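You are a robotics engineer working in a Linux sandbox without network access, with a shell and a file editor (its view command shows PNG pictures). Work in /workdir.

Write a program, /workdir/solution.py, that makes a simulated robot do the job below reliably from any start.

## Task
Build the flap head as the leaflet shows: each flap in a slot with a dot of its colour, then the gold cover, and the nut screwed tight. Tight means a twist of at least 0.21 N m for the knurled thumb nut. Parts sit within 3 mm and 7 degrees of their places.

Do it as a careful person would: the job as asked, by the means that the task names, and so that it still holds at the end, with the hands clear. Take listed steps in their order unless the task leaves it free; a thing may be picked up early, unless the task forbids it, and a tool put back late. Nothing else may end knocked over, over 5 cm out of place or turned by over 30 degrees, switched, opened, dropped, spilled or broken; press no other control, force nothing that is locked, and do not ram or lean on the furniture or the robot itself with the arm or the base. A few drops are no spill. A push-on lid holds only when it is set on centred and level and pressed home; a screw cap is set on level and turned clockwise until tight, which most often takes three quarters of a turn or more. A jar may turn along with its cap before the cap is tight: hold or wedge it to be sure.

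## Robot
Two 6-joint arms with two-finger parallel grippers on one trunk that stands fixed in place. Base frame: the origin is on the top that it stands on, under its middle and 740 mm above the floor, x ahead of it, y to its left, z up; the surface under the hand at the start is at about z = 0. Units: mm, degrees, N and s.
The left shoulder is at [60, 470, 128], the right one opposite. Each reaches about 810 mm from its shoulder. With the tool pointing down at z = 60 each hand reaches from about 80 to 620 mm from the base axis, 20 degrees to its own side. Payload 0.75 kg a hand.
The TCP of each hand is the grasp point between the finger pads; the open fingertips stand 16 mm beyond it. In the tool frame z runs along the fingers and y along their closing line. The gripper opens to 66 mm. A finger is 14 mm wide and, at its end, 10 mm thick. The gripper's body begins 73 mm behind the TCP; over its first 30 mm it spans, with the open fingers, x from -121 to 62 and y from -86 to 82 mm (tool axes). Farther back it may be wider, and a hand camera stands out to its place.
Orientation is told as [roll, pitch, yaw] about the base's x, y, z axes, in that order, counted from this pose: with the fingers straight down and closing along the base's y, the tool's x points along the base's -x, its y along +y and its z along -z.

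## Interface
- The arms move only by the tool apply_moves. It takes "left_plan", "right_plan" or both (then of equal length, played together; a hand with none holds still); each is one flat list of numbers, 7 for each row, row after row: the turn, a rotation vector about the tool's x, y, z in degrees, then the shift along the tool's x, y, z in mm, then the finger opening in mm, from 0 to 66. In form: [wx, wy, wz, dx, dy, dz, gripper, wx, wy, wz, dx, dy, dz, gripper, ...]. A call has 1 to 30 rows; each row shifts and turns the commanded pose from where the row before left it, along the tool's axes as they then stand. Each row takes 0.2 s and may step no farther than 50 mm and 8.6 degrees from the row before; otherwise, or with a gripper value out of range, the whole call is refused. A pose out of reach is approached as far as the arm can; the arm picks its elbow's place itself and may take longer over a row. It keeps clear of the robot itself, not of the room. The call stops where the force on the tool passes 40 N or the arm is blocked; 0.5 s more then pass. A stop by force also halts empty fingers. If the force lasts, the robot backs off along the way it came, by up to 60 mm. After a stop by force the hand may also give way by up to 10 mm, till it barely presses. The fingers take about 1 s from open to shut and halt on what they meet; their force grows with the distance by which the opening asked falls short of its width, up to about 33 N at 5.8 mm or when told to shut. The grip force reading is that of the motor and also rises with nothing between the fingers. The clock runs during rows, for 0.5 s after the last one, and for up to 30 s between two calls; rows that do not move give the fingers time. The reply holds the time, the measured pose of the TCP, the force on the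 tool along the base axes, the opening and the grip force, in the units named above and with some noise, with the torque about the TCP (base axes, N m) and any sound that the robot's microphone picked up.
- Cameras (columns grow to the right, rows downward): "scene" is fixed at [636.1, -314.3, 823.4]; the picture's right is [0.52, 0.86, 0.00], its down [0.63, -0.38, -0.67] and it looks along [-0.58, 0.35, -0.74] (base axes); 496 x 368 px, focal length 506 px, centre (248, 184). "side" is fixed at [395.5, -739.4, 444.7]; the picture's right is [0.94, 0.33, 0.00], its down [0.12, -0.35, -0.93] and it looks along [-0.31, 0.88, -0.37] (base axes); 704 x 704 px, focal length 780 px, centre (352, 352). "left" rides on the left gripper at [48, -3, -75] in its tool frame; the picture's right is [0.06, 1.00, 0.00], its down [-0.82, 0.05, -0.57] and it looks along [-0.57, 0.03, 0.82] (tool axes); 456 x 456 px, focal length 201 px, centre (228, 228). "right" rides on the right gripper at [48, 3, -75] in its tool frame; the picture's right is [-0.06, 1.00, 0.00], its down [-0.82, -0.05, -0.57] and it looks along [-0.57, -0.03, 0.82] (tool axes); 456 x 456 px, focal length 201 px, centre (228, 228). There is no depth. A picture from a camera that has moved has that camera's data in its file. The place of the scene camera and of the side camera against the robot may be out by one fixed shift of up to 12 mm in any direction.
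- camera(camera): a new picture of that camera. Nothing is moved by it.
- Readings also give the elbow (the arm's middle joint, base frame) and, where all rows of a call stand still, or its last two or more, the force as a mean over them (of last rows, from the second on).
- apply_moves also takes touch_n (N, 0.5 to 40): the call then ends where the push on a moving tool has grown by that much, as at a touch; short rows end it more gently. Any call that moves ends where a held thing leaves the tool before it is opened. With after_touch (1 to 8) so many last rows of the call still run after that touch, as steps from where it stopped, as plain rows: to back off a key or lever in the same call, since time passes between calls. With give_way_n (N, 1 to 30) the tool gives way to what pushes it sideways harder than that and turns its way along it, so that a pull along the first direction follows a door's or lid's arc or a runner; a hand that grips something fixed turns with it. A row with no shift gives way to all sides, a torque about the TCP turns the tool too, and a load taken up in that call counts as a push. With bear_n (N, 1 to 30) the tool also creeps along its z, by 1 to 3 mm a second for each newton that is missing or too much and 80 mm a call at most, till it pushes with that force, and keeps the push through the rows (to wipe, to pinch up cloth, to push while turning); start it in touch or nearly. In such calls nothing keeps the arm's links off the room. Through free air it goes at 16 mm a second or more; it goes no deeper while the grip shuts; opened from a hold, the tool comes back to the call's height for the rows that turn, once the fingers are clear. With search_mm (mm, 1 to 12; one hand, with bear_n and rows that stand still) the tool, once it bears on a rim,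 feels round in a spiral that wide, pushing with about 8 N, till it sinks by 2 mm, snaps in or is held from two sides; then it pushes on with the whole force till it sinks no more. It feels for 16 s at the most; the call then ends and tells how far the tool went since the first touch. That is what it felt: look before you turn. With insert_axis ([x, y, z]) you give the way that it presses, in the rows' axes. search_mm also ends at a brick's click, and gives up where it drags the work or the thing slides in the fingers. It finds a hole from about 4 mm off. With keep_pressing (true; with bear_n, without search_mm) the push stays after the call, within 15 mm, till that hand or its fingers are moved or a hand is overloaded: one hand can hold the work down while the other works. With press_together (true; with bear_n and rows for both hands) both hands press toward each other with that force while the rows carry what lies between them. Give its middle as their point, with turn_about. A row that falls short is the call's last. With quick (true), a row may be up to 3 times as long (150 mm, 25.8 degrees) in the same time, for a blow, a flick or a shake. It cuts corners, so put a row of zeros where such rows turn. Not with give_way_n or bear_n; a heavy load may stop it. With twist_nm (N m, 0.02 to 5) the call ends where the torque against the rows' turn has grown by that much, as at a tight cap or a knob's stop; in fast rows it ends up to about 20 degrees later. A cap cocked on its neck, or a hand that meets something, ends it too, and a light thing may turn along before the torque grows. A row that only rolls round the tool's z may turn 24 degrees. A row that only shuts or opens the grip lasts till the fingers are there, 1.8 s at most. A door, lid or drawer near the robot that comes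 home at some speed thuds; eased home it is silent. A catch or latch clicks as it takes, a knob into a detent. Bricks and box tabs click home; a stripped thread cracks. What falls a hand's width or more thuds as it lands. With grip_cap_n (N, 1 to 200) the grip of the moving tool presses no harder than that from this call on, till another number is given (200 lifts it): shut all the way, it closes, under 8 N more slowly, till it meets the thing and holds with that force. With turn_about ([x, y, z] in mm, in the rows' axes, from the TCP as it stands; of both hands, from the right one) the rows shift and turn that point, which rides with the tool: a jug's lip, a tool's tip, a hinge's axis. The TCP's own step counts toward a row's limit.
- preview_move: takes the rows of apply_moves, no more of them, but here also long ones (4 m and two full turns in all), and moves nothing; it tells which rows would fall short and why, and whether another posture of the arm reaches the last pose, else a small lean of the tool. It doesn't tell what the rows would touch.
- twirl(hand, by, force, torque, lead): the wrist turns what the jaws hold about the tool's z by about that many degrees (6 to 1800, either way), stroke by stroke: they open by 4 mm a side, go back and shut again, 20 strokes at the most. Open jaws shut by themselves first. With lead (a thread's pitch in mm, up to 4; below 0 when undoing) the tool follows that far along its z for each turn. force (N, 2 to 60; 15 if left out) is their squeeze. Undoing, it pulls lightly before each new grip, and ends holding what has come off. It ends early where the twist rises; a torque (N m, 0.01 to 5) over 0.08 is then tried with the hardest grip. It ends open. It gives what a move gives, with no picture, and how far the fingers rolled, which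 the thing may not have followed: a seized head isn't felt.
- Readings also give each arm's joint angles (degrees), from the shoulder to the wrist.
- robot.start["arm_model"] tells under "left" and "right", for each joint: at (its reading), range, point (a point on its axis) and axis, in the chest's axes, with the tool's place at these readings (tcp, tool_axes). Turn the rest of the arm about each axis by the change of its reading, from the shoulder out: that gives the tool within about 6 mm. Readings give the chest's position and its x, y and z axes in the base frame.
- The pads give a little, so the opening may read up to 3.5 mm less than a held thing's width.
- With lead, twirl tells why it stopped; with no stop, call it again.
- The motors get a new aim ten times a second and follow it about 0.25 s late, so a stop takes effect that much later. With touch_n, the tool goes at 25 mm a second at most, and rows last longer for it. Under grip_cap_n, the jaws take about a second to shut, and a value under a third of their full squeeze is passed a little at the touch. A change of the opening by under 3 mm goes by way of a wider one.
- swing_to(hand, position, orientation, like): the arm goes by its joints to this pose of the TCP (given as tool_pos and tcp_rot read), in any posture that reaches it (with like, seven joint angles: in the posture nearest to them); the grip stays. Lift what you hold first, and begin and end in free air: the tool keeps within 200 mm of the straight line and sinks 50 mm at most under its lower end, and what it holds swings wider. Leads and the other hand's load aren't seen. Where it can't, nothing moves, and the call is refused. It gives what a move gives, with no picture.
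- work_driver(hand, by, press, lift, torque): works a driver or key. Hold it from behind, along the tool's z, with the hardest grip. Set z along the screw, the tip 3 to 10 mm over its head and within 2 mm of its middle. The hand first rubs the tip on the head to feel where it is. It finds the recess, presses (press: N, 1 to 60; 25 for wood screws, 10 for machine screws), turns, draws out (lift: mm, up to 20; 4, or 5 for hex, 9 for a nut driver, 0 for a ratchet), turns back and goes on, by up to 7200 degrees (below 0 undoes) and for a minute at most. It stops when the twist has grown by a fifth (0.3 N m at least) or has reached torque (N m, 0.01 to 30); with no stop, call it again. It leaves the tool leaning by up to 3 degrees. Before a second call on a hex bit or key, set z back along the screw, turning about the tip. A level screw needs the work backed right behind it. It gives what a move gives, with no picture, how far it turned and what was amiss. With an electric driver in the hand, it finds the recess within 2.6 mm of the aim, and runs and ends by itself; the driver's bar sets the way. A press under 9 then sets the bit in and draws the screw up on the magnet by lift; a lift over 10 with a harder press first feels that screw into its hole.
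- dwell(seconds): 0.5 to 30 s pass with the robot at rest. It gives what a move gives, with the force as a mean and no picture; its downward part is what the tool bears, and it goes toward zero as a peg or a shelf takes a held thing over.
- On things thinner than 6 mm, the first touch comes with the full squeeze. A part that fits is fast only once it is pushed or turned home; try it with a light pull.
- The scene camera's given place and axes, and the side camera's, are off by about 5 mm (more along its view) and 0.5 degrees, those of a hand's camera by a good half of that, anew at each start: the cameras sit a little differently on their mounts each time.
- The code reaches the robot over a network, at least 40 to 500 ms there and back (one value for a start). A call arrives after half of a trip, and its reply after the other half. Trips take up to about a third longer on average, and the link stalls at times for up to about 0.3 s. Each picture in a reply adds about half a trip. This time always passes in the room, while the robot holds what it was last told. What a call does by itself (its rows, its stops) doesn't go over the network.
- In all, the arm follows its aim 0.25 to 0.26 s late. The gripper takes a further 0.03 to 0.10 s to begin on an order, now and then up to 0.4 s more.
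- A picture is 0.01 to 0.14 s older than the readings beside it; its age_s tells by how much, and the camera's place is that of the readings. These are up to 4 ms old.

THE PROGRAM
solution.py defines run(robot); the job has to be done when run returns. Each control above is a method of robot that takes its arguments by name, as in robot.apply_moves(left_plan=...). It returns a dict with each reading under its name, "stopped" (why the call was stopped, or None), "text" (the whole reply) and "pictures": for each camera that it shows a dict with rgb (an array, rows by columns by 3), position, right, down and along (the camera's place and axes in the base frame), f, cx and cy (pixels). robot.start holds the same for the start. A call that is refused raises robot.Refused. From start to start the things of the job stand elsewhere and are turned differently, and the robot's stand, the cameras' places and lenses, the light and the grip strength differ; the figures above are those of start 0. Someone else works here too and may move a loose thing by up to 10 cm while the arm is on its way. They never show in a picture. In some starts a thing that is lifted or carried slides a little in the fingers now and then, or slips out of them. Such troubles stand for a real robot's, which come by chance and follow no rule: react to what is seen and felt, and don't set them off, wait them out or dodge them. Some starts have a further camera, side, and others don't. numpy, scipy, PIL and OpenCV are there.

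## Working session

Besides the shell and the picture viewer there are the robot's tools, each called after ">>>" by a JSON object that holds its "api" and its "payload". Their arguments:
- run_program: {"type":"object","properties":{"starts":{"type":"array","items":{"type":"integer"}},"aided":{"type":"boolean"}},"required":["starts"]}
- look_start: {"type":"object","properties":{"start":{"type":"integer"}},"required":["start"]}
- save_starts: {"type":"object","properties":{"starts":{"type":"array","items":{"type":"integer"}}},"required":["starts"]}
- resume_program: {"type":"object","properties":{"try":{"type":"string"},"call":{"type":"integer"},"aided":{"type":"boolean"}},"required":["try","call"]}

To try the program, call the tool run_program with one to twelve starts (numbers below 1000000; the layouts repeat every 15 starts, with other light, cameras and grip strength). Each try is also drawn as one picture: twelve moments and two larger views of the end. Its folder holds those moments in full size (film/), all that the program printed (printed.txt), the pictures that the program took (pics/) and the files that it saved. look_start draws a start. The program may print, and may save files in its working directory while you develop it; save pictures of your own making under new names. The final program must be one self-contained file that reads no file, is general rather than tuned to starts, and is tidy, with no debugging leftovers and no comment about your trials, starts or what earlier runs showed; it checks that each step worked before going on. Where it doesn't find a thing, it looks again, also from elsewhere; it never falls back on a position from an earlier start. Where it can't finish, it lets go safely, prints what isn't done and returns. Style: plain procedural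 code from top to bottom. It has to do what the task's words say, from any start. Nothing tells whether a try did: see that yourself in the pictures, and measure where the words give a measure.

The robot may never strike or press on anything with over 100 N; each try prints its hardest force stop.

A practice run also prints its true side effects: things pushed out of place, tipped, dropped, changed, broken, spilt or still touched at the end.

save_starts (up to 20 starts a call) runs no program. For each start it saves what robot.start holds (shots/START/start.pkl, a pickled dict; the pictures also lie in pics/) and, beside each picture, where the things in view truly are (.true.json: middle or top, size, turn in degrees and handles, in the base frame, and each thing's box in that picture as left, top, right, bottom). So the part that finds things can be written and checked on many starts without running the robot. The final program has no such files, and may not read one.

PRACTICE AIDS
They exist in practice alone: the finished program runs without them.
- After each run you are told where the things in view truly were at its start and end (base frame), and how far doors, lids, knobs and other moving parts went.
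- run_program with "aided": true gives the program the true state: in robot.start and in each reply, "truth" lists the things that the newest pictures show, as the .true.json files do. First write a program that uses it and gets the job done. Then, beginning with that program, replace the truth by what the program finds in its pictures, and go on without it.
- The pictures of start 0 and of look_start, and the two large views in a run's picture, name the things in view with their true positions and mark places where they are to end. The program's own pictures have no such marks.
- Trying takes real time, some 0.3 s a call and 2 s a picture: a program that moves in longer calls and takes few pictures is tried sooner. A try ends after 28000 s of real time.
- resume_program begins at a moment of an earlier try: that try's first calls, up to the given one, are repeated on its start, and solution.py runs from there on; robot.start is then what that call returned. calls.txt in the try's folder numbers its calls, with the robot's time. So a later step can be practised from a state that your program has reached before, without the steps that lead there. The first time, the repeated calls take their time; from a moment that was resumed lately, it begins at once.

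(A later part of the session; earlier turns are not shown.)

```bash
cd /workdir; cat src/0*.py src/10_geometry.py src/20_models.py src/30_vision.py
```

```text
import cv2
import numpy as np
from scipy.optimize import least_squares, linear_sum_assignment
from scipy.signal import fftconvolve
from scipy.spatial import ConvexHull
from scipy.spatial.transform import Rotation


# ---------------------------------------------------------------- geometry (mm, degrees)

def turn(vector):
    """The 4 x 4 pose of a turn by a rotation vector."""
    pose = np.eye(4)
    pose[:3, :3] = cv2.Rodrigues(np.radians(np.asarray(vector, float)))[0]
    return pose


def rx(angle):
    return turn([angle, 0, 0])


def ry(angle):
    return turn([0, angle, 0])


def rz(angle):
    return turn([0, 0, angle])


def shift(x, y, z):
    pose = np.eye(4)
    pose[:3, 3] = x, y, z
    return pose


def inv(pose):
    return np.linalg.inv(pose)


def carry(pose, points):
    return np.asarray(points, float) @ pose[:3, :3].T + pose[:3, 3]


def turn_of(pose):
    return Rotation.from_matrix(pose[:3, :3]).as_rotvec(degrees=True)


def as_step(pose):
    """A pose as six numbers: rotation vector, then shift."""
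    return np.r_[turn_of(pose), pose[:3, 3]]


def from_step(step):
    return shift(*step[3:]) @ turn(step[:3])


def placed(pose, position):
    """The same orientation at another position."""
    moved = pose.copy()
    moved[:3, 3] = position
    return moved


def heading(vector):
    return float(np.degrees(np.arctan2(vector[1], vector[0])))


def wrap(angle):
    return (angle + 180) % 360 - 180


def norm(vector):
    return float(np.linalg.norm(vector))


def ring(radius, count, z=0.0, first=0.0, last=360.0):
    angles = np.radians(first + (np.arange(count) + 0.5) * (last - first) / count)
    return np.stack([radius * np.cos(angles), radius * np.sin(angles), np.full(count, z)], 1)


DOWN = ry(180)


# ---------------------------------------------------------------- shapes of the parts
# An outline is an array of edge points: place (3), direction (3), a place just inside the
# surface (3), the kind of that surface and a weight. A solid is the planes of a convex body.

RED, GREEN, BLUE, GOLD, DARK, BRIGHT, VIVID, ANY = range(8)
NAMES = {RED: "red", GREEN: "green", BLUE: "blue"}

HUB_TOP, HUB_RADIUS, STUD_TOP, STUD_RADIUS = 74.6, 30.3, 99.8, 5.0
DOT_RING, DOT_RADIUS, PLATE_HALF, PLATE_TOP = 15.37, 4.0, 65.2, 8.0
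SLOT_FLOOR, SLOT_BACK, SLOT_WIDE, SLOT_NECK = 40.0, 21.1, 5.77, 2.94
ROOT_RADIUS = 21.95
FLAP_LENGTH, FLAP_HEIGHT, PAD_HALF, PAD_START = 42.3, 34.9, 5.9, 13.5
ROOT_WIDE, ROOT_NECK, NECK_START, COLLAR_START, COLLAR_END, COLLAR_HALF = 4.64, 2.04, 9.1, 11.2, 16.0, 3.9


def line_edge(start, end, inside, kind, count, weight=1.0, margin=0.15):
    start, end = np.array(start, float), np.array(end, float)
    points = start + np.linspace(margin, 1 - margin, count)[:, None] * (end - start)
    along = np.tile((end - start) / norm(end - start), (count, 1))
    return np.c_[points, along, points + inside, np.full(count, kind), np.full(count, weight)]


def round_edge(centre, radius, kind, count, weight=1.0, first=0.0, last=360.0, side=1.0):
    out = ring(1.0, count, 0.0, first, last)
    points = centre + radius * out
    return np.c_[points, np.cross([0, 0, 1], out), points - side * out,
                 np.full(count, kind), np.full(count, weight)]


def moved_outline(pose, outline):
    return np.c_[carry(pose, outline[:, :3]), outline[:, 3:6] @ pose[:3, :3].T,
                 carry(pose, outline[:, 6:9]), outline[:, 9:]]


def prism(corners, low, high):
    return np.array([[x, y, z] for x, y, *_ in corners for z in (low, high)], float)


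def block(x0, x1, half, low, high):
    return prism([(x0, -half), (x0, half), (x1, half), (x1, -half)], low, high)


def solid(corners):
    return np.unique(ConvexHull(corners).equations.round(6), axis=0)


def moved_solids(pose, solids):
    return [planes @ inv(pose) for planes in solids]


# A flap's frame: origin under the middle of the root's back, x towards the pad, z up.
ROOT_BODY = prism([(0, -ROOT_WIDE), (0, ROOT_WIDE), (NECK_START, ROOT_NECK), (NECK_START, -ROOT_NECK)],
                  0, FLAP_HEIGHT)
COLLAR_BODY = block(COLLAR_START, COLLAR_END, COLLAR_HALF, 0, FLAP_HEIGHT)
PAD_BODY = block(PAD_START, FLAP_LENGTH - 0.3, PAD_HALF - 0.3, 0.6, FLAP_HEIGHT - 0.6)
FLAP_SOLIDS = [solid(body) for body in (
    ROOT_BODY, block(NECK_START - 1, COLLAR_START + 1, ROOT_NECK, 0, FLAP_HEIGHT), COLLAR_BODY, PAD_BODY)]
PAD_MIDDLE = PAD_BODY.mean(0)


def flap_outline(colour):
    top, pad, end = FLAP_HEIGHT, PAD_HALF - 0.3, FLAP_LENGTH - 0.3
    edges = []
    for z, pad_z, down in ((top, top - 0.6, -1), (0, 0.6, 1)):
        edges += [line_edge((0, -ROOT_WIDE, z), (0, ROOT_WIDE, z), (1, 0, down), DARK, 7, margin=0.2),
                  line_edge((COLLAR_END, -COLLAR_HALF, z), (COLLAR_END, COLLAR_HALF, z), (1, 0, 0), colour, 6,
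                            margin=0.25),
                  line_edge((end, 2 - pad, pad_z), (end, pad - 2, pad_z), (-1, 0, down), colour, 6)]
        for s in (1, -1):
            edges += [line_edge((0, s * ROOT_WIDE, z), (NECK_START, s * ROOT_NECK, z), (0, -s, down), ANY, 5),
                      line_edge((COLLAR_END + 2, s * pad, pad_z), (end - 2, s * pad, pad_z), (0, -s, down),
                                colour, 8, 0.5, 0.05)]
    for s in (1, -1):
        edges += [line_edge((0, s * ROOT_WIDE, 0), (0, s * ROOT_WIDE, top), (1, -s, 0), DARK, 10, margin=0.1),
                  line_edge((end, s * pad, 1), (end, s * pad, top - 1), (-1, -s, 0), colour, 6, 0.5)]
    return np.vstack(edges)


FLAPS = {colour: {"name": name + " flap", "kind": colour, "outline": flap_outline(colour), "solids": FLAP_SOLIDS,
                  "middle": PAD_MIDDLE, "width": 2 * PAD_HALF} for colour, name in NAMES.items()}


def round_part(name, kind, radius, height, hole, collar):
    """A disc with a hole, over a narrower collar. Its frame: origin under its middle, z up."""
    top = round_edge((0, 0, height), 0.983 * radius, kind, 48)
    low = round_edge((0, 0, collar), 0.983 * radius, kind, 48, 0.7)
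    top[:, 8] -= 1
    low[:, 8] += 1
    outline = np.vstack([top, low, round_edge((0, 0, height), hole, BRIGHT, 20, 0.7, side=-1)])
    body = prism(ring(0.98 * radius, 24), collar, height)
    return {"name": name, "kind": kind, "outline": outline, "solids": [solid(body)], "body": body, "hole": hole,
            "middle": np.array([0, 0, (collar + height) / 2]), "width": 2 * radius, "height": height}


COVER = round_part("cover", GOLD, 28.0, 9.3, 6.0, 0.0)
NUT = round_part("nut", DARK, 16.0, 16.0, 5.35, 6.0)

# The hub's frame: origin on the bench under the stud, x through slot 0, z up.
DOT_PLACES = np.array([carry(rz(40 * slot), [DOT_RING, 0, HUB_TOP]) for slot in range(9)])
HUB_SOLIDS = [solid(prism(ring(HUB_RADIUS, 18), SLOT_FLOOR, HUB_TOP)),
              solid(prism(ring(35.0, 18), SLOT_FLOOR - 4, SLOT_FLOOR)),
              solid(prism(ring(STUD_RADIUS + 0.6, 12), HUB_TOP, STUD_TOP)),
              solid(block(-PLATE_HALF, PLATE_HALF, PLATE_HALF, 0, PLATE_TOP))]
COVER_SEAT = shift(0, 0, 76.0)
NUT_SEAT = COVER_SEAT @ shift(0, 0, COVER["height"])


def seat(slot):
    """The pose, in the hub's frame, of a flap that sits in this slot."""
    return rz(40 * slot) @ shift(ROOT_RADIUS, 0, HUB_TOP - FLAP_HEIGHT)


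def dots_outline():
    return np.vstack([round_edge(place, DOT_RADIUS, VIVID, 14) for place in DOT_PLACES])


def teeth_outline(filled):
    edges = []
    for slot in range(9):
        part = [round_edge((0, 0, HUB_TOP), HUB_RADIUS, BRIGHT, 6, 0.6, 9, 31)]
        if slot not in filled:
            part += [line_edge((SLOT_BACK, s * SLOT_WIDE, HUB_TOP), (HUB_RADIUS - 0.15, s * SLOT_NECK, HUB_TOP),
                               (0, s, 0), BRIGHT, 4, 0.4, 0.25) for s in (1, -1)]
        edges.append(moved_outline(rz(40 * slot), np.vstack(part)))
    return np.vstack(edges)


def plate_outline():
    side = np.vstack([line_edge((PLATE_HALF, -PLATE_HALF, z), (PLATE_HALF, PLATE_HALF, z), (-1, 0, up), DARK, 30,
                                0.6, 0.04) for z, up in ((0, 1), (PLATE_TOP, -1))])
    return np.vstack([moved_outline(rz(90 * k), side) for k in range(4)])


def finger_outline(gap):
    edges = []
    for s in (1, -1):
        y = gap / 2 + 0.52
        edges += [line_edge((6.84, s * y, 17.2), (-2.53, s * y, 17.2), (0, s, 0), DARK, 8, margin=0.25),
                  line_edge((-2.53, s * y, 17.2), (-15.49, s * (y + 2.97), -27.8), (0, s, 0), DARK, 20, margin=0.06),
                  line_edge((6.84, s * (y + 4.07), 17.2), (12.6, s * (y + 7.17), -2.8), (0, 0, -1), DARK, 16,
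                            margin=0.1)]
    return np.vstack(edges)


def finger_bodies(gap):
    """The corners of a hull round each finger, in the tool's frame."""
    levels = ((18.2, -3.3, 7.8, 0.0, 6.0), (-20, -14, 18.5, 2.0, 18.0), (-55, -25, 29, 4.0, 30.0))
    return [np.array([(x, s * (gap / 2 + y), z) for z, back, front, inner, outer in levels
                      for x in (back, front) for y in (inner, outer)]) for s in (1, -1)]

# ---------------------------------------------------------------- pictures

def make_view(picture, gap=None):
    """A picture with its camera's pose and, for each kind of surface, a map that is high on it."""
    camera = np.eye(4)
    camera[:3] = np.stack([picture[key] for key in ("right", "down", "along", "position")], 1)
    camera[:3, :3] = Rotation.from_matrix(camera[:3, :3]).as_matrix()
    rgb = np.asarray(picture["rgb"], np.float32)
    return {"rgb": rgb, "camera": camera, "f": picture["f"], "centre": np.array([picture["cx"], picture["cy"]]),
            "gap": gap, "hidden_by": []}


def project(view, points):
    """Pixels of points that are given in the camera's frame."""
    return points[..., :2] / np.maximum(points[..., 2:], 1.0) * view["f"] + view["centre"]


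def pixels_of(view, points):
    return project(view, carry(inv(view["camera"]), points))


def sample(image, pixels, method=cv2.INTER_LINEAR):
    grid = (pixels - 0.5).astype(np.float32).reshape(-1, pixels.shape[-2], 2)
    values = cv2.remap(image, grid[..., 0], grid[..., 1], method, borderMode=cv2.BORDER_REPLICATE)
    return values.reshape(pixels.shape[:-1] + image.shape[2:])


def blocked(points, eye, solids):
    """Which points have one of the solids between them and the eye."""
    hit = np.zeros(len(points), bool)
    for planes in solids:
        height = points @ planes[:, :3].T + planes[:, 3] + 0.05
        slope = (eye - points) @ planes[:, :3].T
        cut = -height / np.where(np.abs(slope) < 1e-9, 1e-9, slope)
        hit |= np.where(slope < 0, cut, 0).max(1).clip(0) < np.where(slope >= 0, cut, 1).min(1)
    return hit


def visible(view, pose, points, solids=()):
    """Which points of a thing at this pose lie in the picture with nothing in front of them."""
    local = inv(view["camera"]) @ pose
    pixels = project(view, carry(local, points))
    inside = (pixels > 3).all(1) & (pixels < np.array(view["rgb"].shape[1::-1]) - 3).all(1)
    inside &= carry(local, points)[:, 2] > 15
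    screens = list(solids) + moved_solids(inv(pose), view["hidden_by"])
    inside[inside] = ~blocked(points[inside], inv(local)[:3, 3], screens)
    return inside


def strengths(rgb):
    """For each kind of surface, a measure that is linear in the colour and high on it."""
    r, g, b = np.moveaxis(rgb, -1, 0)
    grey = (r + g + b) / 3
    return np.stack([r - g, g - 0.65 * (r + b), b - r, r - b, -grey, grey, rgb.max(-1) - rgb.min(-1), 0 * grey])


def find_edges(view, pixels, normals, kinds, reach):
    """Along each normal, the offset of the likeliest edge and how clear it is (0 to 1)."""
    steps = np.arange(-reach - 1, reach + 1.01, 0.25)
    line = pixels[:, None] + steps[:, None] * normals[:, None]
    across = (normals[:, ::-1] * [1, -1])[:, None]
    profile = sum(sample(view["rgb"], line + side * across, cv2.INTER_CUBIC) for side in (-0.9, 0, 0.9)) / 3
    each = np.arange(len(pixels))
    surface = strengths(profile)[kinds, each]
    change = np.linalg.norm(profile[:, 6:] - profile[:, :-6], axis=2)
    drop = np.where(kinds[:, None] == ANY, 0.5 * change, surface[:, :-6] - surface[:, 6:])
    steps = steps[3:-3]
    peak = (change[:, 1:-1] >= change[:, 2:]) & (change[:, 1:-1] >= change[:, :-2])
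    score = np.sqrt(drop[:, 1:-1].clip(0)) * peak * np.exp(-(steps[1:-1] / reach) ** 2)
    best = score.argmax(1) + 1
    before, top, after = (change[each, best + k] for k in (-1, 0, 1))
    offset = steps[best] + 0.125 * (before - after) / np.minimum(before - 2 * top + after, -1e-6)
    return offset, (score.max(1) > 0) * np.clip((drop[each, best] - 3) / 20, 0, 1)


def match_edges(view, pose, outline, solids, reach):
    """The visible points of an outline: their pixels, normals, offsets to an edge and how clear that is."""
    edge, local = outline[visible(view, pose, outline[:, :3], solids)], inv(view["camera"]) @ pose
    if len(edge) < 10:
        return None
    pixels, ahead, inner = (project(view, carry(local, points)) for points in (
        edge[:, :3], edge[:, :3] + 0.1 * edge[:, 3:6], edge[:, 6:9]))
    normals = (ahead - pixels)[:, ::-1] * [1, -1]
    normals /= np.linalg.norm(normals, axis=1, keepdims=True) + 1e-9
    normals *= np.where(((pixels - inner) * normals).sum(1) < 0, -1, 1)[:, None]
    crease = creases(edge, inv(local)[:3, 3], solids)
    offset, clear = find_edges(view, pixels, normals, np.where(crease, ANY, edge[:, 9]).astype(int), reach)
    return edge, crease, pixels, normals, offset, clear


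def evidence(view, pose, outline, solids):
    """How much of a picture's edges an outline explains, less what it puts where there is none."""
    matched = match_edges(view, pose, outline, solids, 2)
    if matched is None:
        return 0.0
    edge, crease, pixels, normals, offset, clear = matched
    alike = (np.linalg.norm(pixels[:, None] - pixels, axis=2) < 1.5) & (np.abs(normals @ normals.T) > 0.8)
    gain = np.where((clear > 0.1) & (np.abs(offset) < 0.8), 1.0, np.where(crease, -0.2, -0.5))
    return float((gain * edge[:, 10] / alike.sum(1).clip(1)).sum())


def fit_outline(view, pose, outline, solids, reaches, prior, spread, pivot=(0, 0, 0)):
    """Moves a thing till its outline lies on the picture's edges.

    The pose is also drawn to the prior, which is known to within spread (three turns and three
    shifts about the pivot, in the thing's axes). Dark things may look swollen by a part of a pixel.
    Returns the pose and the share of the visible outline that lies on an edge.
    """
    to_pivot = shift(*pivot)
    to_camera = inv(view["camera"])
    share = swell = 0.0
    for reach in reaches:
        matched = match_edges(view, pose, outline, solids, reach)
        if matched is None:
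            return pose, 0.0
        edge, crease, pixels, normals, offset, clear = matched
        found = pixels + offset[:, None] * normals
        weight = clear * edge[:, 10] * np.where(crease, 0.3, 1)
        arms, swells = edge[:, :3] - pivot, np.where(edge[:, 9] == BRIGHT, -1.0, 1.0) * ~crease
        for _ in range(4):
            local = to_camera @ pose
            points = carry(local, edge[:, :3])
            miss = ((project(view, points) - found) * normals).sum(1) + swell * swells
            pull = np.c_[normals, -(normals * points[:, :2]).sum(1) / points[:, 2]] * view["f"] / points[:, 2:]
            pull = pull @ local[:3, :3]
            slopes = np.c_[np.radians(np.cross(arms, pull)), pull, swells]
            trust = weight / (1 + (miss / (0.22 * reach)) ** 2) ** 2 / (0.3 + 0.1 * reach) ** 2
            hold = 1 / np.r_[spread, 0.2] ** 2
            drift = np.r_[as_step(inv(prior @ to_pivot) @ pose @ to_pivot), swell]
            step = np.linalg.solve(slopes.T @ (slopes * trust[:, None]) + np.diag(hold),
                                   -slopes.T @ (trust * miss) - hold * drift)
            pose, swell = pose @ to_pivot @ from_step(step[:6]) @ inv(to_pivot), swell + step[6]
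        counted = edge[:, 10] * ~crease
        share = float((counted * (clear > 0.15) * (np.abs(miss) < 0.7)).sum() / max(counted.sum(), 8))
    return pose, share


def fit_nearby(view, guess, outline, solids, spread, pivot, prior=None):
    """Fits an outline from a guess and, while much of it finds no edge, from places round that guess."""
    best = guess, 0.0
    for aside in np.vstack([np.zeros(3), ring(4, 6), ring(8, 8), ring(4, 4, 5), ring(4, 4, -5)]):
        fit = fit_outline(view, shift(*aside) @ guess, outline, solids, [7, 5, 4, 3, 2],
                          shift(*aside) @ (guess if prior is None else prior), spread, pivot)
        best = max(best, fit, key=lambda fit: fit[1])
        if best[1] > 0.76:
            break
    return best


def creases(edge, eye, solids):
    """Which edge points lie between two visible faces of one body."""
    inward = edge[:, 6:9] - edge[:, :3]
    bevelled = np.abs(inward).sum(1) > 1.9
    sight = eye - edge[:, :3]
    sight /= np.linalg.norm(sight, axis=1, keepdims=True)
    behind = edge[:, :3] - 0.6 * sight
    within = np.zeros(len(edge), bool)
    for planes in solids:
        within |= (behind @ planes[:, :3].T + planes[:, 3] < -0.03).all(1)
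    return bevelled & within
cat: 'src/0*.py': No such file or directory
```

```bash
cd /workdir; cat src/40_finding.py src/50_arms.py
```

```text
# ---------------------------------------------------------------- finding things in a picture

def from_above(view, z, step):
    """The work area as if seen from above at this height, with the place of each cell."""
    x, y = np.meshgrid(np.arange(-120, 480, step), np.arange(-420, 420, step), indexing="ij")
    places = np.stack([x, y, np.full(x.shape, z)], -1)
    local = carry(inv(view["camera"]), places)
    pixels = project(view, local)
    seen = (local[..., 2] > 20) & (pixels > 1).all(-1) & (pixels < np.array(view["rgb"].shape[1::-1]) - 1).all(-1)
    return sample(view["rgb"], pixels.clip(-10, 2000)), places, seen


def hub_scene(flaps, covered=False):
    """The hub's outline and solids, with flaps in these slots and with or without the cover."""
    solids = HUB_SOLIDS + [planes for slot in flaps for planes in moved_solids(seat(slot), FLAP_SOLIDS)]
    top = moved_outline(COVER_SEAT, COVER["outline"]) if covered else dots_outline()
    return (np.vstack([top, teeth_outline(flaps), plate_outline()]),
            solids + moved_solids(COVER_SEAT, COVER["solids"]) * covered)


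def find_hub(view):
    """Seeks the ring of dots whose colours go round three times, and fits the hub to it."""
    step = 1.5
    rgb, places, seen = from_above(view, HUB_TOP, step)
    hue = (rgb @ np.exp(2j * np.pi * np.arange(3) / 3)) / (rgb.mean(-1) + 40) * seen
    cells = np.arange(-16, 17) * step
    spot = cells[:, None] + 1j * cells[None, :]
    band = np.exp(-((np.abs(spot) - DOT_RING) / 4) ** 2)
    answers = [fftconvolve(hue, band / band.sum() * np.exp(-3j * way * np.angle(-spot)), "same") for way in (1, -1)]
    score = np.maximum(*np.abs(answers)) - 0.6 * fftconvolve(np.abs(hue), np.abs(spot) < 7, "same") / 69
    best, best_share = None, 0.6
    for _ in range(4):
        cell = np.unravel_index(score.argmax(), score.shape)
        score[np.linalg.norm(places - places[cell], axis=2) < 30] = -np.inf
        way = 0 if abs(answers[0][cell]) > abs(answers[1][cell]) else 1
        angle = np.degrees(np.angle(answers[way][cell])) / (3 if way else -3)
        sight = places[cell] - view["camera"][:3, 3]
        for farther in (0.0, -0.07, 0.07):
            guess = shift(*(places[cell] + farther * sight - [0, 0, HUB_TOP])) @ rz(angle)
            pose, share = fit_outline(view, guess, np.vstack([dots_outline(), teeth_outline([])]), HUB_SOLIDS,
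                                      [3, 3, 2, 2], guess, [3, 3, 5, 8, 8, 15], (0, 0, HUB_TOP))
            if share > best_share:
                best, best_share = pose, share
        if best is not None:
            break
    if best is None:
        return None
    outline, solids = hub_scene([])
    fits = [fit_outline(view, best @ rz(40 * slot), outline, solids, [6, 4, 3, 2], best @ rz(40 * slot),
                        [3, 3, 2, 5, 5, 8], (0, 0, HUB_TOP)) for slot in range(9)]
    return max(fits, key=lambda fit: fit[1])[0]


def dot_colours(view, hub):
    """The colour of each slot's dot: three of each, as they fit the picture best."""
    spots = carry(hub, DOT_PLACES[:, None] + ring(2.0, 8))
    shown = visible(view, np.eye(4), spots.reshape(-1, 3), moved_solids(hub, HUB_SOLIDS[2:3])).reshape(9, 8, 1)
    rgb = sample(view["rgb"], pixels_of(view, spots))
    tint = ((rgb / rgb.mean(-1, keepdims=True).clip(1) - 1) * shown).mean(1)
    return (linear_sum_assignment(np.repeat(tint, 3, axis=1), maximize=True)[1] // 3).tolist(), tint.max(1)


def find_mount(view, tool, gap):
    """The hand camera's true pose on the tool, from where it sees the open fingers."""
    fits = [fit_outline(view, tool @ shift(*nudge), finger_outline(gap), [], [12, 8, 5, 3, 2], tool,
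                        [0.3, 0.3, 0.3, 4, 3, 5], carry(inv(tool), view["camera"][:3, 3]))
            for nudge in ((0, 0, 0), (3, 0, -4), (-3, 0, 4), (0, 2, 0), (0, -2, 0), (2, 0, 2), (-2, 0, -2))]
    return inv(max(fits, key=lambda fit: fit[1])[0]) @ view["camera"]


def bench_balance(view):
    """Gains that give the green bench, and so all else, the same colour in any light."""
    rgb, _, seen = from_above(view, 0, 6)
    r, g, b = np.moveaxis(rgb, -1, 0)
    bench = rgb[seen & (g > 1.12 * r) & (g > 1.03 * b) & (g > 60) & (g < 245)]
    if len(bench) < 100:
        return np.ones(3)
    return np.array([0.79, 1.0, 0.86]) / np.median(bench / bench[:, 1:2], axis=0)


def bare_bench(view, radius):
    """Places that have nothing but bench within this radius."""
    step = 3
    rgb, places, seen = from_above(view, 0, step)
    seen &= sample(open_area(view).astype(np.float32), pixels_of(view, places).clip(-10, 2000)) > 0.9
    r, g, b = np.moveaxis(np.log(cv2.medianBlur(rgb, 3) + 6), -1, 0)
    bench = seen & (np.abs(r - g + 0.22) < 0.11) & (np.abs(b - g + 0.14) < 0.1)
    return places[step * cv2.distanceTransform(np.pad(bench, 1).astype(np.uint8), cv2.DIST_L2, 5)[1:-1, 1:-1] > radius]


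def colour_masks(view):
    if "masks" not in view:
        rgb = cv2.GaussianBlur(view["rgb"], (0, 0), 0.7)
        r, g, b = np.moveaxis(np.log(rgb + 6), -1, 0)
        warm, cool, grey = r - g, b - g, rgb.mean(-1)
        light = np.percentile(grey[:180], 70)
        view["masks"] = {RED: (warm > 0.33) & (cool > -0.4),
                         GREEN: (warm + cool < -0.62) & (warm < -0.2) & (cool < -0.22),
                         BLUE: (cool - warm > 0.36) & (cool > 0.12) & (warm < -0.08),
                         GOLD: (warm > -0.06) & (warm < 0.6) & (cool < -0.3),
                         DARK: (grey < 0.62 * light) & (np.hypot(warm, cool) < 0.24)}
    return view["masks"]


def paint(image, pixels, value):
    """Fills the hull of these pixels."""
    pixels = pixels - 0.4 * np.sign(pixels - pixels.mean(0))
    hull = cv2.convexHull(np.round((pixels.clip(-2000, 2000) - 0.5) * 8).astype(np.int32))
    cv2.fillConvexPoly(image, hull, value, shift=3)


def open_area(view, bodies=()):
    """The part of the picture that neither the fingers nor these bodies cover."""
    area = np.ones(view["rgb"].shape[:2], np.uint8)
    for body in list(view["fingers"]) + list(bodies):
        if carry(inv(view["camera"]), body)[:, 2].min() > 2:
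            paint(area, pixels_of(view, body), 0)
    return area > 0


def on_level(view, pixel, z):
    """Where a pixel's line of sight meets this height, or None."""
    sight = view["camera"][:3, :3] @ np.r_[(pixel - view["centre"]) / view["f"], 1]
    if sight[2] > -0.2 or view["camera"][2, 3] < z:
        return None
    return view["camera"][:3, 3] + sight * (z - view["camera"][2, 3]) / sight[2]


def within_work(place):
    return -75 < place[0] < 375 and abs(place[1]) < 420


def blobs(view, mask, z, least, most):
    """The patches of a mask that lie in the work area and have an area (mm2) between least and most."""
    mask = cv2.morphologyEx(mask.astype(np.uint8), cv2.MORPH_OPEN, np.ones((3, 3), np.uint8))
    count, labels, stats, middles = cv2.connectedComponentsWithStats(mask, connectivity=4)
    for label in range(1, count):
        place = on_level(view, middles[label] + 0.5, z)
        if place is None or not within_work(place):
            continue
        local = carry(inv(view["camera"]), place)
        if least < stats[label, 4] * local[2] ** 3 / norm(local) / view["f"] ** 2 < most and stats[label, 4] > 25:
            yield labels == label


# The ways a flap can rest, each with the height of its pad's middle.
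STANCES = {"upright": (np.eye(4), FLAP_HEIGHT / 2), "lying": (rx(90), PAD_HALF),
           "on its pad": (ry(90), FLAP_LENGTH - PAD_MIDDLE[0]), "on its root": (ry(-90), PAD_MIDDLE[0])}


def flap_match(view, pose, patch, area):
    """How well a flap at this pose explains a patch of colour, and how far off (pixels) its middle is."""
    parts = [(PAD_BODY, 1), (COLLAR_BODY, 2), (ROOT_BODY, 2)]
    if carry(inv(pose), view["camera"][:3, 3])[0] > PAD_START:
        parts.reverse()
    parts = [(pixels_of(view, carry(pose, body)), value) for body, value in parts]
    corners = np.vstack([pixels for pixels, _ in parts])
    low = corners.min(0).clip(0, area.shape[1] - 1).astype(int)
    high = np.maximum(corners.max(0).clip(0, area.shape[1] - 1).astype(int), low) + 1
    window = np.s_[low[1]:high[1], low[0]:high[0]]
    drawn = np.zeros(area[window].shape, np.uint8)
    for pixels, value in parts:
        paint(drawn, pixels - low, value)
    pad, root = (drawn == 1) & area[window], (drawn == 2) & area[window]
    if pad.sum() < 10:
        return 0.0, np.zeros(2)
    shared = (pad & patch["mask"][window]).sum()
    darkness = ((root & colour_masks(view)[DARK][window]).sum() + 2) / (root.sum() + 6)
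    middle = np.argwhere(pad).mean(0)[::-1] + low
    return shared / (pad.sum() + patch["size"] - shared) * (0.5 + 0.5 * darkness), patch["middle"] - middle


def flap_guesses(view, patch, area, stance, yaws):
    """Poses at these yaws that lay a flap's pad over a patch, the best match first."""
    tilt, height = STANCES[stance]
    guesses = []
    for yaw in yaws:
        pixel = patch["middle"] + 0.5
        for _ in range(3):
            place = on_level(view, pixel, height + 5)
            if place is None:
                break
            pose = shift(*place) @ rz(yaw) @ tilt @ shift(*-PAD_MIDDLE)
            match, off = flap_match(view, pose, patch, area)
            guesses.append((match, yaw, pose))
            pixel = pixel + off
            if norm(off) < 0.7 or match < 0.25:
                break
    return sorted(guesses, key=lambda guess: -guess[0])


def fit_patch(view, colour, patch, area, stance):
    """The flap in this stance that best explains a patch of its colour, or None."""
    coarse = flap_guesses(view, patch, area, stance, range(0, 360, 15))
    if not coarse or coarse[0][0] < 0.35:
        return None
    tilt = STANCES[stance][0][:3, :3]
    spread = np.r_[np.abs(tilt.T @ [1, 1, 10]), np.abs(tilt.T @ [6, 6, 5])]
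    fits = []
    for change in (0, -5, 5, -10, 10):
        guess = flap_guesses(view, patch, area, stance, [coarse[0][1] + change])[0][2]
        pose, share = fit_outline(view, guess, FLAPS[colour]["outline"], FLAP_SOLIDS, [6, 4, 3, 2, 2], guess, spread,
                                  PAD_MIDDLE)
        whole = visible(view, pose, np.vstack([ROOT_BODY, PAD_BODY])).mean()
        score = flap_match(view, pose, patch, area)[0] * (0.4 + 0.6 * share) * min(whole + 0.2, 1)
        fits.append({"part": FLAPS[colour], "pose": pose, "stance": stance, "score": score})
    return max(fits, key=lambda fit: fit["score"])


def find_flaps(view, colour, covered=()):
    """The flaps of a colour that are not behind the covered bodies."""
    area, found = open_area(view, covered), []
    for mask in blobs(view, colour_masks(view)[colour] & area, 20, 120, 2200):
        patch = {"mask": mask, "size": mask.sum(), "middle": np.argwhere(mask).mean(0)[::-1]}
        fits = []
        for stance in STANCES:
            fits += filter(None, [fit_patch(view, colour, patch, area, stance)])
            if fits and fits[0]["score"] > 0.62:
                break
        found += [fit for fit in sorted(fits, key=lambda fit: -fit["score"])[:1] if fit["score"] > 0.4]
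    return found


def shows_pad(view, colour, pose):
    """Whether the picture has this colour where the pad of a flap at this pose would be."""
    x, z = (grid.ravel() for grid in np.meshgrid(np.linspace(20, 38, 5), np.linspace(4, 31, 5)))
    points = np.vstack([np.c_[x, np.full(25, s * PAD_HALF), z] for s in (1, -1)]
                       + [np.c_[x, (z - 17.5) / 5, np.full(25, FLAP_HEIGHT)]])
    points = points[visible(view, pose, points, FLAP_SOLIDS)]
    if len(points) < 8:
        return False
    return sample(colour_masks(view)[colour].astype(np.float32), pixels_of(view, carry(pose, points))).mean() > 0.6


def has_its_colour(view, part, pose):
    """Whether the face of a round part at this pose looks as it should."""
    points = np.vstack([ring(part["hole"] + share * (part["width"] / 2 - part["hole"]), 16, part["height"])
                        for share in (0.35, 0.7)])
    points = points[visible(view, pose, points)]
    if len(points) < 6:
        return False
    r, g, b = np.median(sample(view["rgb"], pixels_of(view, carry(pose, points))), axis=0) + 6
    if part is COVER:
        return r > 0.93 * g and (b < 0.8 * g or min(r, g) > 215)
    return g < 1.1 * min(r, b) and max(r, b) < 1.4 * g and g < 0.9 * np.percentile(view["rgb"][:180, :, 1], 70)


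def find_round(view, part, base=0.0):
    """Seeks the two circles of a round part's rim and hole, where it lies flat at about this height."""
    step = 1.5
    rgb, places, seen = from_above(view, base + part["height"], step)
    rgb = np.log(cv2.GaussianBlur(rgb, (0, 0), 0.8) + 20)
    slopes = np.gradient(rgb, axis=0) + 1j * np.gradient(rgb, axis=1)
    edges = (slopes ** 2).sum(-1) / ((np.abs(slopes) ** 2).sum(-1) + 0.003) * seen
    cells = np.arange(-22, 23) * step
    spot = cells[:, None] + 1j * cells[None, :]
    bands = [np.exp(-((np.abs(spot) - radius) / 1.5) ** 2) for radius in (part["width"] / 2, part["hole"])]
    score = np.minimum(*[fftconvolve(edges, band / band.sum() * np.exp(-2j * np.angle(spot)), "same").real
                         for band in bands])
    found = []
    for _ in range(5):
        cell = np.unravel_index(score.argmax(), score.shape)
        if score[cell] < 0.25:
            break
        score[np.linalg.norm(places - places[cell], axis=2) < 15] = 0
        guess = shift(*places[cell][:2], base)
        pose, share = fit_outline(view, guess, part["outline"], part["solids"], [4, 3, 2, 2], guess,
                                  [1, 1, 1, 5, 5, 5], part["middle"])
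        if share > 0.55 and within_work(pose[:3, 3]) and has_its_colour(view, part, pose):
            found.append({"part": part, "pose": pose, "stance": "upright", "score": share})
    return sorted(found, key=lambda fit: -fit["score"])[:1]


# ---------------------------------------------------------------- the arms' build and the room they need

SHOULDERS = {"left": (60, 470, 128), "right": (60, -470, 128)}
UPPER_ARM, FOREARM, HAND = (59.55, 0, 300), 300.0, 199.8
LOWEST, HIGHEST = np.array([-170, -100, 30, -160, 20, -174]), np.array([170, 66, 170, 160, 123, 174])
WIDE_OPEN = 66.0

# Balls (x, y, z, radius) that enclose the gripper, in the tool's frame.
GRIPPER = np.array([(0, y, -84, 20) for y in range(-64, 65, 16)]
                   + [(x, y, -84, 17) for x in (-17, 17) for y in (-30, 0, 30)]
                   + [(x, y, z, 16) for x, z in ((-100, -103), (-106, -110), (-90, -115), (-78, -124)) for y in (-9, 9)]
                   + [(-50, 0, -122, 16), (54, 0, -80, 13), (0, 0, -112, 32), (0, 0, -160, 38), (0, 0, -200, 38)],
                   float)
MAST_FOOT, MAST_WAY, MAST_RADIUS = np.array([-5.0, 0, 105]), carry(ry(-19), [0, 0, 1]), 17.0


def forward(name, joints):
    q1, q2, q3, q4, q5, q6 = joints
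    return (shift(*SHOULDERS[name]) @ rz(q1) @ ry(q2) @ shift(*UPPER_ARM) @ ry(q3) @ shift(0, 0, FOREARM)
            @ rz(q4) @ ry(q5) @ rz(q6) @ shift(0, 0, HAND))


def backward(name, pose):
    """The joint angles, elbow up, for a pose of the tool; a pose too far off gives a stretched arm."""
    wrist = carry(pose, [0, 0, -HAND]) - SHOULDERS[name]
    upper, crank = norm(UPPER_ARM), np.arctan2(UPPER_ARM[0], UPPER_ARM[2])
    bend = np.arccos(np.clip((wrist @ wrist - upper ** 2 - FOREARM ** 2) / (2 * upper * FOREARM), -1, 1))
    rise = (np.arctan2(norm(wrist[:2]), wrist[2])
            - np.arctan2(FOREARM * np.sin(bend), upper + FOREARM * np.cos(bend)))
    q1, q2, q3 = heading(wrist), np.degrees(rise - crank), np.degrees(bend + crank)
    hand = inv(rz(q1) @ ry(q2 + q3)) @ pose
    return np.array([q1, q2, q3, heading(hand[:, 2]), np.degrees(np.arccos(np.clip(hand[2, 2], -1, 1))),
                     heading([-hand[2, 0], hand[2, 1]])])


def jacobian(name, joints):
    """The tool's step, in its own axes, for a degree of each joint."""
    back = inv(forward(name, joints))
    return np.stack([as_step(back @ forward(name, joints + 0.01 * unit)) for unit in np.eye(6)], 1) / 0.01


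def joints_for(arm, pose):
    """The readings at which the tool truly has this pose."""
    return backward(arm["name"], pose) - arm["offsets"]


def pose_at(arm, joints):
    return forward(arm["name"], joints + arm["offsets"])


def spare_angle(joints):
    return float(min((joints - LOWEST).min(), (HIGHEST - joints).min()))


def to_post(points, centre, radius, top):
    """Distances to an upright cylinder that stands on the bench."""
    out, up = np.linalg.norm(points[:, :2] - centre[:2], axis=1) - radius, points[:, 2] - top
    return np.hypot(out.clip(0), up.clip(0)) + np.maximum(out, up).clip(None, 0)


def to_mast(points):
    along = ((points - MAST_FOOT) @ MAST_WAY).clip(0)
    pole = np.linalg.norm(points - MAST_FOOT - along[:, None] * MAST_WAY, axis=1) - MAST_RADIUS
    return np.minimum.reduce([pole, to_post(points, np.zeros(2), 51, 42), to_post(points, np.zeros(2), 38, 100)])


def to_backdrop(points):
    """Distances to the slanted room behind and before the work, where the leaflet may stand."""
    return 0.9 * (np.minimum(points[:, 0] + 55, 355 - points[:, 0]) + 0.5 * points[:, 2])


def finger_balls(gap):
    return np.array([(1, s * (gap / 2 + out), z, radius) for s in (1, -1)
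                     for out, z, radius in ((4, 10, 8), (6, -4, 12), (8, -22, 18), (12, -50, 27))])


def clearance(arm, pose, gap):
    """How far the hand is from the mast, and its body from the hub and from all else on the bench."""
    body, fingers = carry(pose, GRIPPER[:, :3]), finger_balls(gap)
    gaps = [to_mast(body) - GRIPPER[:, 3], to_mast(carry(pose, fingers[:, :3])) - fingers[:, 3],
            body[:, 2] - GRIPPER[:, 3] - arm["floor"], to_backdrop(body) - GRIPPER[:, 3] + 8]
    if arm["hub"] is not None:
        gaps += [to_post(body, arm["hub"][:3, 3], radius, top) - GRIPPER[:, 3]
                 for radius, top in ((ROOT_RADIUS + FLAP_LENGTH, HUB_TOP), (STUD_RADIUS, STUD_TOP))]
    return float(min(gap.min() for gap in gaps))
```

```bash
cd /workdir; cat src/60_motion.py src/70_survey.py
```

```text
# ---------------------------------------------------------------- moving and looking

def read_pose(name, reply):
    roll, pitch, yaw = reply[name + "_tcp_rot"]
    return shift(*reply[name + "_tool_pos"]) @ rz(yaw) @ ry(pitch) @ rx(roll) @ DOWN


def note(arm, reply):
    """Takes the arm's state from a reply; the tool's reading refines the coarser joint readings."""
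    name = arm["name"]
    joints = np.array(reply[name + "_joint angles"])[[0, 1, 3, 4, 5, 6]]
    if name == "left":
        joints[[0, 3, 5]] *= -1
    noise = np.repeat([0.06, 0.08], 3)
    slopes = jacobian(name, joints) / noise[:, None]
    miss = as_step(inv(forward(name, joints)) @ read_pose(name, reply)) / noise
    arm["joints"] = joints + np.linalg.solve(slopes.T @ slopes + np.eye(6) / 0.05 ** 2, slopes.T @ miss)
    arm["pose"] = pose_at(arm, arm["joints"])
    arm["gap"], arm["reply"] = reply[name + "_finger_gap"], reply


def make_arm(robot, name):
    """An arm's state. Its lead is how far the aim must run ahead of a joint that turns down or up."""
    arm = {"robot": robot, "name": name, "side": 1 if name == "left" else -1, "offsets": np.zeros(6),
           "grip": WIDE_OPEN, "hub": None, "floor": 45.0, "balance": np.ones(3), "parked": True,
           "lead": np.array([[-0.25, -1.2, -0.4, -0.1, -0.3, -0.3], [0.25, -0.1, 0.6, 0.1, 0.1, 0.3]])}
    note(arm, robot.start)
    arm["aim"], arm["aim_known"] = arm["joints"].copy(), False
    view = make_view(robot.start["pictures"][name])
    arm["given_mount"] = inv(arm["pose"]) @ view["camera"]
    arm["mount"] = find_mount(view, arm["pose"], arm["gap"])
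    return arm


def look(arm):
    """A picture from the hand, with the camera where it truly is."""
    name = arm["name"]
    view = make_view(arm["robot"].camera(camera=name)["pictures"][name])
    arm["joints"] = backward(name, view["camera"] @ inv(arm["given_mount"]))
    arm["pose"] = pose_at(arm, arm["joints"])
    view["camera"] = arm["pose"] @ arm["mount"]
    view["rgb"] *= arm["balance"].astype(np.float32)
    view["fingers"] = [carry(arm["pose"], body) for body in finger_bodies(arm["gap"])]
    view["hidden_by"] = [solid(body) for body in view["fingers"]]
    return view


def play(arm, path, rest=0, step=40.0, **options):
    """Takes the aim through these joint angles; tells whether it got to their end."""
    name, rows, start = arm["name"], [], arm["aim"]
    for end in path:
        count = 1
        while True:
            poses = [forward(name, start + (end - start) * k / count) for k in range(count + 1)]
            steps = np.array([as_step(inv(a) @ b) for a, b in zip(poses, poses[1:])])
            excess = max(np.linalg.norm(steps[:, :3], axis=1).max() / 8.4,
                         np.linalg.norm(steps[:, 3:], axis=1).max() / step)
            if excess <= 1:
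                break
            count = max(count + 1, int(count * excess))
        rows += list(steps)
        start = end
    rows += [np.zeros(6)] * rest
    for first in range(0, len(rows), 30):
        plan = [float(value) for row in rows[first:first + 30] for value in (*row, arm["grip"])]
        note(arm, arm["robot"].apply_moves(**{name + "_plan": plan}, **options))
        if arm["reply"]["stopped"]:
            fix_aim(arm)
            return False
    arm["aim"] = start
    return True


def fix_aim(arm):
    """After a stop or a guided move the aim is not known; this sets it where it leaves the tool at rest."""
    name, arm["aim"] = arm["name"], arm["joints"] + arm["lead"].mean(0)
    pose = forward(name, arm["aim"])
    angles = Rotation.from_matrix((pose @ inv(DOWN))[:3, :3]).as_euler("xyz", degrees=True)
    log("   fix aim after:", arm["reply"]["stopped"])
    try:
        note(arm, arm["robot"].swing_to(hand=name, position=pose[:3, 3].tolist(), orientation=angles.tolist(),
                                        like=arm["reply"][name + "_joint angles"]))
        arm["aim_known"] = True
    except arm["robot"].Refused as refusal:
        log("   refused", refusal)
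        arm["aim_known"] = False


def aim_for(arm, joints, start):
    """The aim that brings the joints from start to these angles against their friction."""
    way = np.clip((joints - start) / 0.05, -1, 1)
    return joints + arm["lead"].mean(0) + way * (arm["lead"][1] - arm["lead"][0]) / 2


def learn_lead(arm, joints, start):
    """After a free move, corrects the lead by what the joints still lack."""
    lack = np.clip(joints - arm["joints"], -1, 1)
    for j in np.flatnonzero(np.abs(joints - start) > 0.05):
        way = int(joints[j] > start[j])
        arm["lead"][way, j] += 0.8 * lack[j]
        if abs(joints[j] - start[j]) > 3:
            arm["lead"][1 - way, j] += 0.5 * lack[j]
        band = np.clip(arm["lead"][1, j] - arm["lead"][0, j], 0.1, 2.6)
        arm["lead"][1 - way, j] = arm["lead"][way, j] + (-band if way else band)


def line_to(arm, goal, step):
    """The joint angles along a straight line from the tool's pose to the goal."""
    change = as_step(inv(arm["pose"]) @ goal)
    count = int(max(norm(change[:3]) / 7, norm(change[3:]) / step)) + 1
    line = [joints_for(arm, arm["pose"] @ from_step(change * k / count)) for k in range(count + 1)]
    return np.clip(line, LOWEST - [0, 0, 12, 0, 0, 0], HIGHEST + 1)


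def glide(arm, goal, free=True, step=25.0, **options):
    """Moves the tool along a straight line, with the joints' friction taken up beforehand."""
    line = line_to(arm, goal, step)
    done = play(arm, line + aim_for(arm, line[-1], line[0]) - line[-1], 1, step + 5, **options)
    if done and free:
        learn_lead(arm, line[-1], line[0])
    return done


def settle(arm, goal, within=1.5, tries=4):
    """Glides to a pose in free air, and again till the tool is near enough."""
    for _ in range(tries):
        if not glide(arm, goal):
            return False
        if norm(arm["pose"][:3, 3] - goal[:3, 3]) < within:
            break
    return True


def hover(arm, goal, height, trim):
    """Comes down to a height over a pose in one even move, the same each time, so that its miss repeats.

    Takes a trim of the joints' aims and returns the one that would have made up for this miss.
    """
    top, middle, end, low = (joints_for(arm, shift(0, 0, up) @ goal) for up in (height + 18, height + 12, height, -8))
    way = np.where(low >= joints_for(arm, shift(0, 0, 12) @ goal), 1, -1)
    way[0] = 1
    top = middle - way * np.maximum(way * (middle - top), 0.6)
    clear = joints_for(arm, shift(0, 0, max(goal[2, 3] + height + 12 - arm["pose"][2, 3], 2)) @ arm["pose"])
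    lead = aim_for(arm, end, end - way) - end + trim
    if not play(arm, [aim_for(arm, clear, arm["joints"]), aim_for(arm, top, clear) + trim]
                + [middle + (end - middle) * k / 4 + lead for k in range(5)], rest=1):
        return trim
    return trim + 0.9 * np.clip(end - arm["joints"], -1, 1)


def nudge(arm, goal):
    """Goes on along a straight line, with the aim as far ahead of the joints as it now is."""
    line = line_to(arm, goal, 6)
    return play(arm, arm["aim"] + line[1:] - line[0], rest=1)


def lower(arm, depth):
    """Goes on down in short steps, and no farther once the tool lags: so it presses only lightly."""
    start, aim = arm["pose"], arm["aim"]
    for down in np.linspace(0, depth, 2 + int(depth / 2.6))[1:]:
        moved = play(arm, [aim + joints_for(arm, shift(0, 0, -down) @ start) - joints_for(arm, start)], rest=1)
        log("      lower", round(down, 1), arm["pose"][:3, 3] - start[:3, 3], upward_force(arm))
        if not moved or arm["pose"][2, 3] - (start[2, 3] - down) > 2:
            break


def feel_for_hole(arm):
    """Lets the robot bear down and feel round in a spiral till what it holds sinks."""
    down = arm["pose"][:3, :3].T @ [0, 0, -1]
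    note(arm, arm["robot"].apply_moves(**{arm["name"] + "_plan": [0, 0, 0, 0, 0, 0, arm["grip"]] * 3},
                                       bear_n=10, search_mm=4, insert_axis=down.tolist()))
    fix_aim(arm)


def upward_force(arm):
    return arm["reply"][arm["name"] + "_ft_force"][2]


def rise(arm, height):
    """Goes straight up to this height."""
    if arm["pose"][2, 3] < height - 2:
        glide(arm, placed(arm["pose"], [*arm["pose"][:2, 3], height]), arm["aim_known"])


def room(arm, joints):
    """The clearance of the hand and of anything that it may carry."""
    pose = pose_at(arm, joints)
    tip = pose[None, :3, 3]
    gaps = [clearance(arm, pose, max(arm["grip"], arm["gap"])), to_mast(tip)[0] - 30, tip[0, 2] - 35 - arm["floor"]]
    if arm["hub"] is not None:
        gaps += [to_post(tip, arm["hub"][:3, 3], radius, top)[0] - 35
                 for radius, top in ((ROOT_RADIUS + FLAP_LENGTH, HUB_TOP), (STUD_RADIUS, STUD_TOP))]
    return min(gaps)


def route(arm, goal):
    """Joint angles that lead to the goal, by a detour where the mast or the hub is in the way."""
    start, end = arm["joints"], joints_for(arm, goal)
    need = min(25.0, room(arm, start) - 2, room(arm, end) - 2)
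    best, best_room = None, -np.inf
    for out, up in ((0, 0), (0, 30), (40, 20), (80, 20), (120, 30), (170, 40)):
        path = [start]
        for joints in (start, end):
            pose = pose_at(arm, joints)
            aside = min(out, max(270 - pose[0, 3], 0))
            for back in (0, 20, 40, 60, 80, 100):
                passing = joints_for(arm, shift(aside, arm["side"] * back, up) @ pose)
                if passing[2] >= min(joints[2], 40) - 1e-6:
                    break
            passing[5] = joints[5] + wrap(passing[5] - joints[5])
            path.append(np.clip(passing, np.minimum(LOWEST, joints), np.maximum(HIGHEST, joints)))
        path.append(end)
        least = min(room(arm, a + (b - a) * part) for a, b in zip(path, path[1:])
                    for part in np.linspace(0, 1, 2 + int((np.abs(b - a) * [3, 3, 3, 1, 1, 1]).max() / 6)))
        if least > best_room:
            best, best_room = path, least
        if least >= need:
            break
    return [b for a, b in zip(best, best[1:]) if norm(b - a) > 0.01] or [end]


def travel(arm, goal):
    """Goes to a pose above the things on the bench."""
    if not arm["aim_known"]:
        fix_aim(arm)
    path = [arm["joints"]] + route(arm, goal)
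    done = play(arm, [aim_for(arm, b, a) for a, b in zip(path, path[1:])], rest=1)
    if done:
        learn_lead(arm, path[-1], path[-2])
    return done


def set_grip(arm, opening, rows=1, **options):
    arm["grip"] = float(np.clip(opening, 0, WIDE_OPEN))
    return play(arm, [], rest=rows, **options)


def tool_at(place, yaw, lean=0.0):
    """A pose of the tool whose camera looks down and towards yaw; lean tilts the hand back from there."""
    return shift(*place) @ rz(yaw) @ ry(-lean) @ DOWN


# ---------------------------------------------------------------- getting to know the hub and the arms

def fit_hub(job, view, guess):
    """The hub's pose in a picture, starting from a guess, and the share of its outline that was found."""
    outline, solids = hub_scene(job["filled"], job["covered"])
    return fit_nearby(view, guess, outline, solids, [1.5, 1.5, 1.5, 4, 4, 4], (0, 0, HUB_TOP))


def calibrate(arm, sightings):
    """Finds the offsets of the joint readings under which all sightings show one upright hub on the bench."""
    def misses(values):
        hub = shift(values[6], values[7], HUB_TOP) @ rz(values[8])
        steps = [as_step(inv(hub) @ forward(arm["name"], joints + values[:6]) @ seen @ shift(0, 0, HUB_TOP))
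                 / [0.3, 0.3, 0.2, 0.7, 0.7, 1.0] for joints, seen in sightings]
        return np.r_[np.concatenate(steps), values[:6] / [0.5, 1, 1, 3, 2, 2]]

    first = pose_at(arm, sightings[0][0]) @ sightings[0][1]
    values = least_squares(misses, np.r_[arm["offsets"], first[:2, 3], heading(first[:, 0])], loss="soft_l1").x
    arm["offsets"], arm["hub"] = values[:6], shift(values[6], values[7], 0) @ rz(values[8])
    arm["pose"] = pose_at(arm, arm["joints"])


def survey_poses(arm):
    """Poses from which a hand sees its side of the bench."""
    side = arm["side"]
    return [tool_at((x, side * y, 215), side * yaw)
            for x, y, yaw in ((170, 160, -90), (170, 270, -90), (250, 110, -130), (110, 230, -60), (240, 260, -120))]


def find_bearings(job, arm):
    """Finds the hub with one hand, reads its dots and calibrates the arm on it."""
    take_turn(job, arm)
    for pose in survey_poses(arm):
        travel(arm, pose)
        view = look(arm)
        hub = find_hub(view)
        if hub is not None:
            break
    else:
        return False
    arm["balance"] = bench_balance(view)
    calibrate(arm, [(arm["joints"], inv(arm["pose"]) @ hub)])
    centre, sightings, readings = arm["hub"][:3, 3], [], []
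    away = heading(centre - SHOULDERS[arm["name"]])
    for swing in (0, 50, -40, 25, -20, 70):
        yaw = away + arm["side"] * swing
        pose = tool_at(centre + carry(rz(away), [-35, 0, 170]), yaw)
        if room(arm, joints_for(arm, pose)) < 15 or len(sightings) == 3 or not travel(arm, pose):
            continue
        view = look(arm)
        hub = find_hub(view)
        if hub is None:
            continue
        if job["turn"] is None:
            job["turn"] = heading(hub[:, 0])
        hub, share = fit_hub(job, view, hub @ rz(40 * round(wrap(job["turn"] - heading(hub[:, 0])) / 40)))
        if share > 0.6:
            sightings.append((arm["joints"], inv(arm["pose"]) @ hub))
            readings.append(dot_colours(view, hub))
    if not sightings:
        return False
    calibrate(arm, sightings)
    job["readings"] += readings
    job["colours"] = max(job["readings"], key=lambda reading: np.sort(reading[1])[:3].sum())[0]
    return True


def park(arm):
    """Takes a hand up and out of the other's way."""
    if not arm["parked"]:
        rise(arm, 150)
        travel(arm, tool_at((290, arm["side"] * 400, 240), -arm["side"] * 60))
        arm["parked"] = True


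def take_turn(job, arm):
    """Gives the room over the bench to one arm."""
    for other in job["arms"]:
        if other is not arm:
            park(other)
    arm["parked"] = False
```

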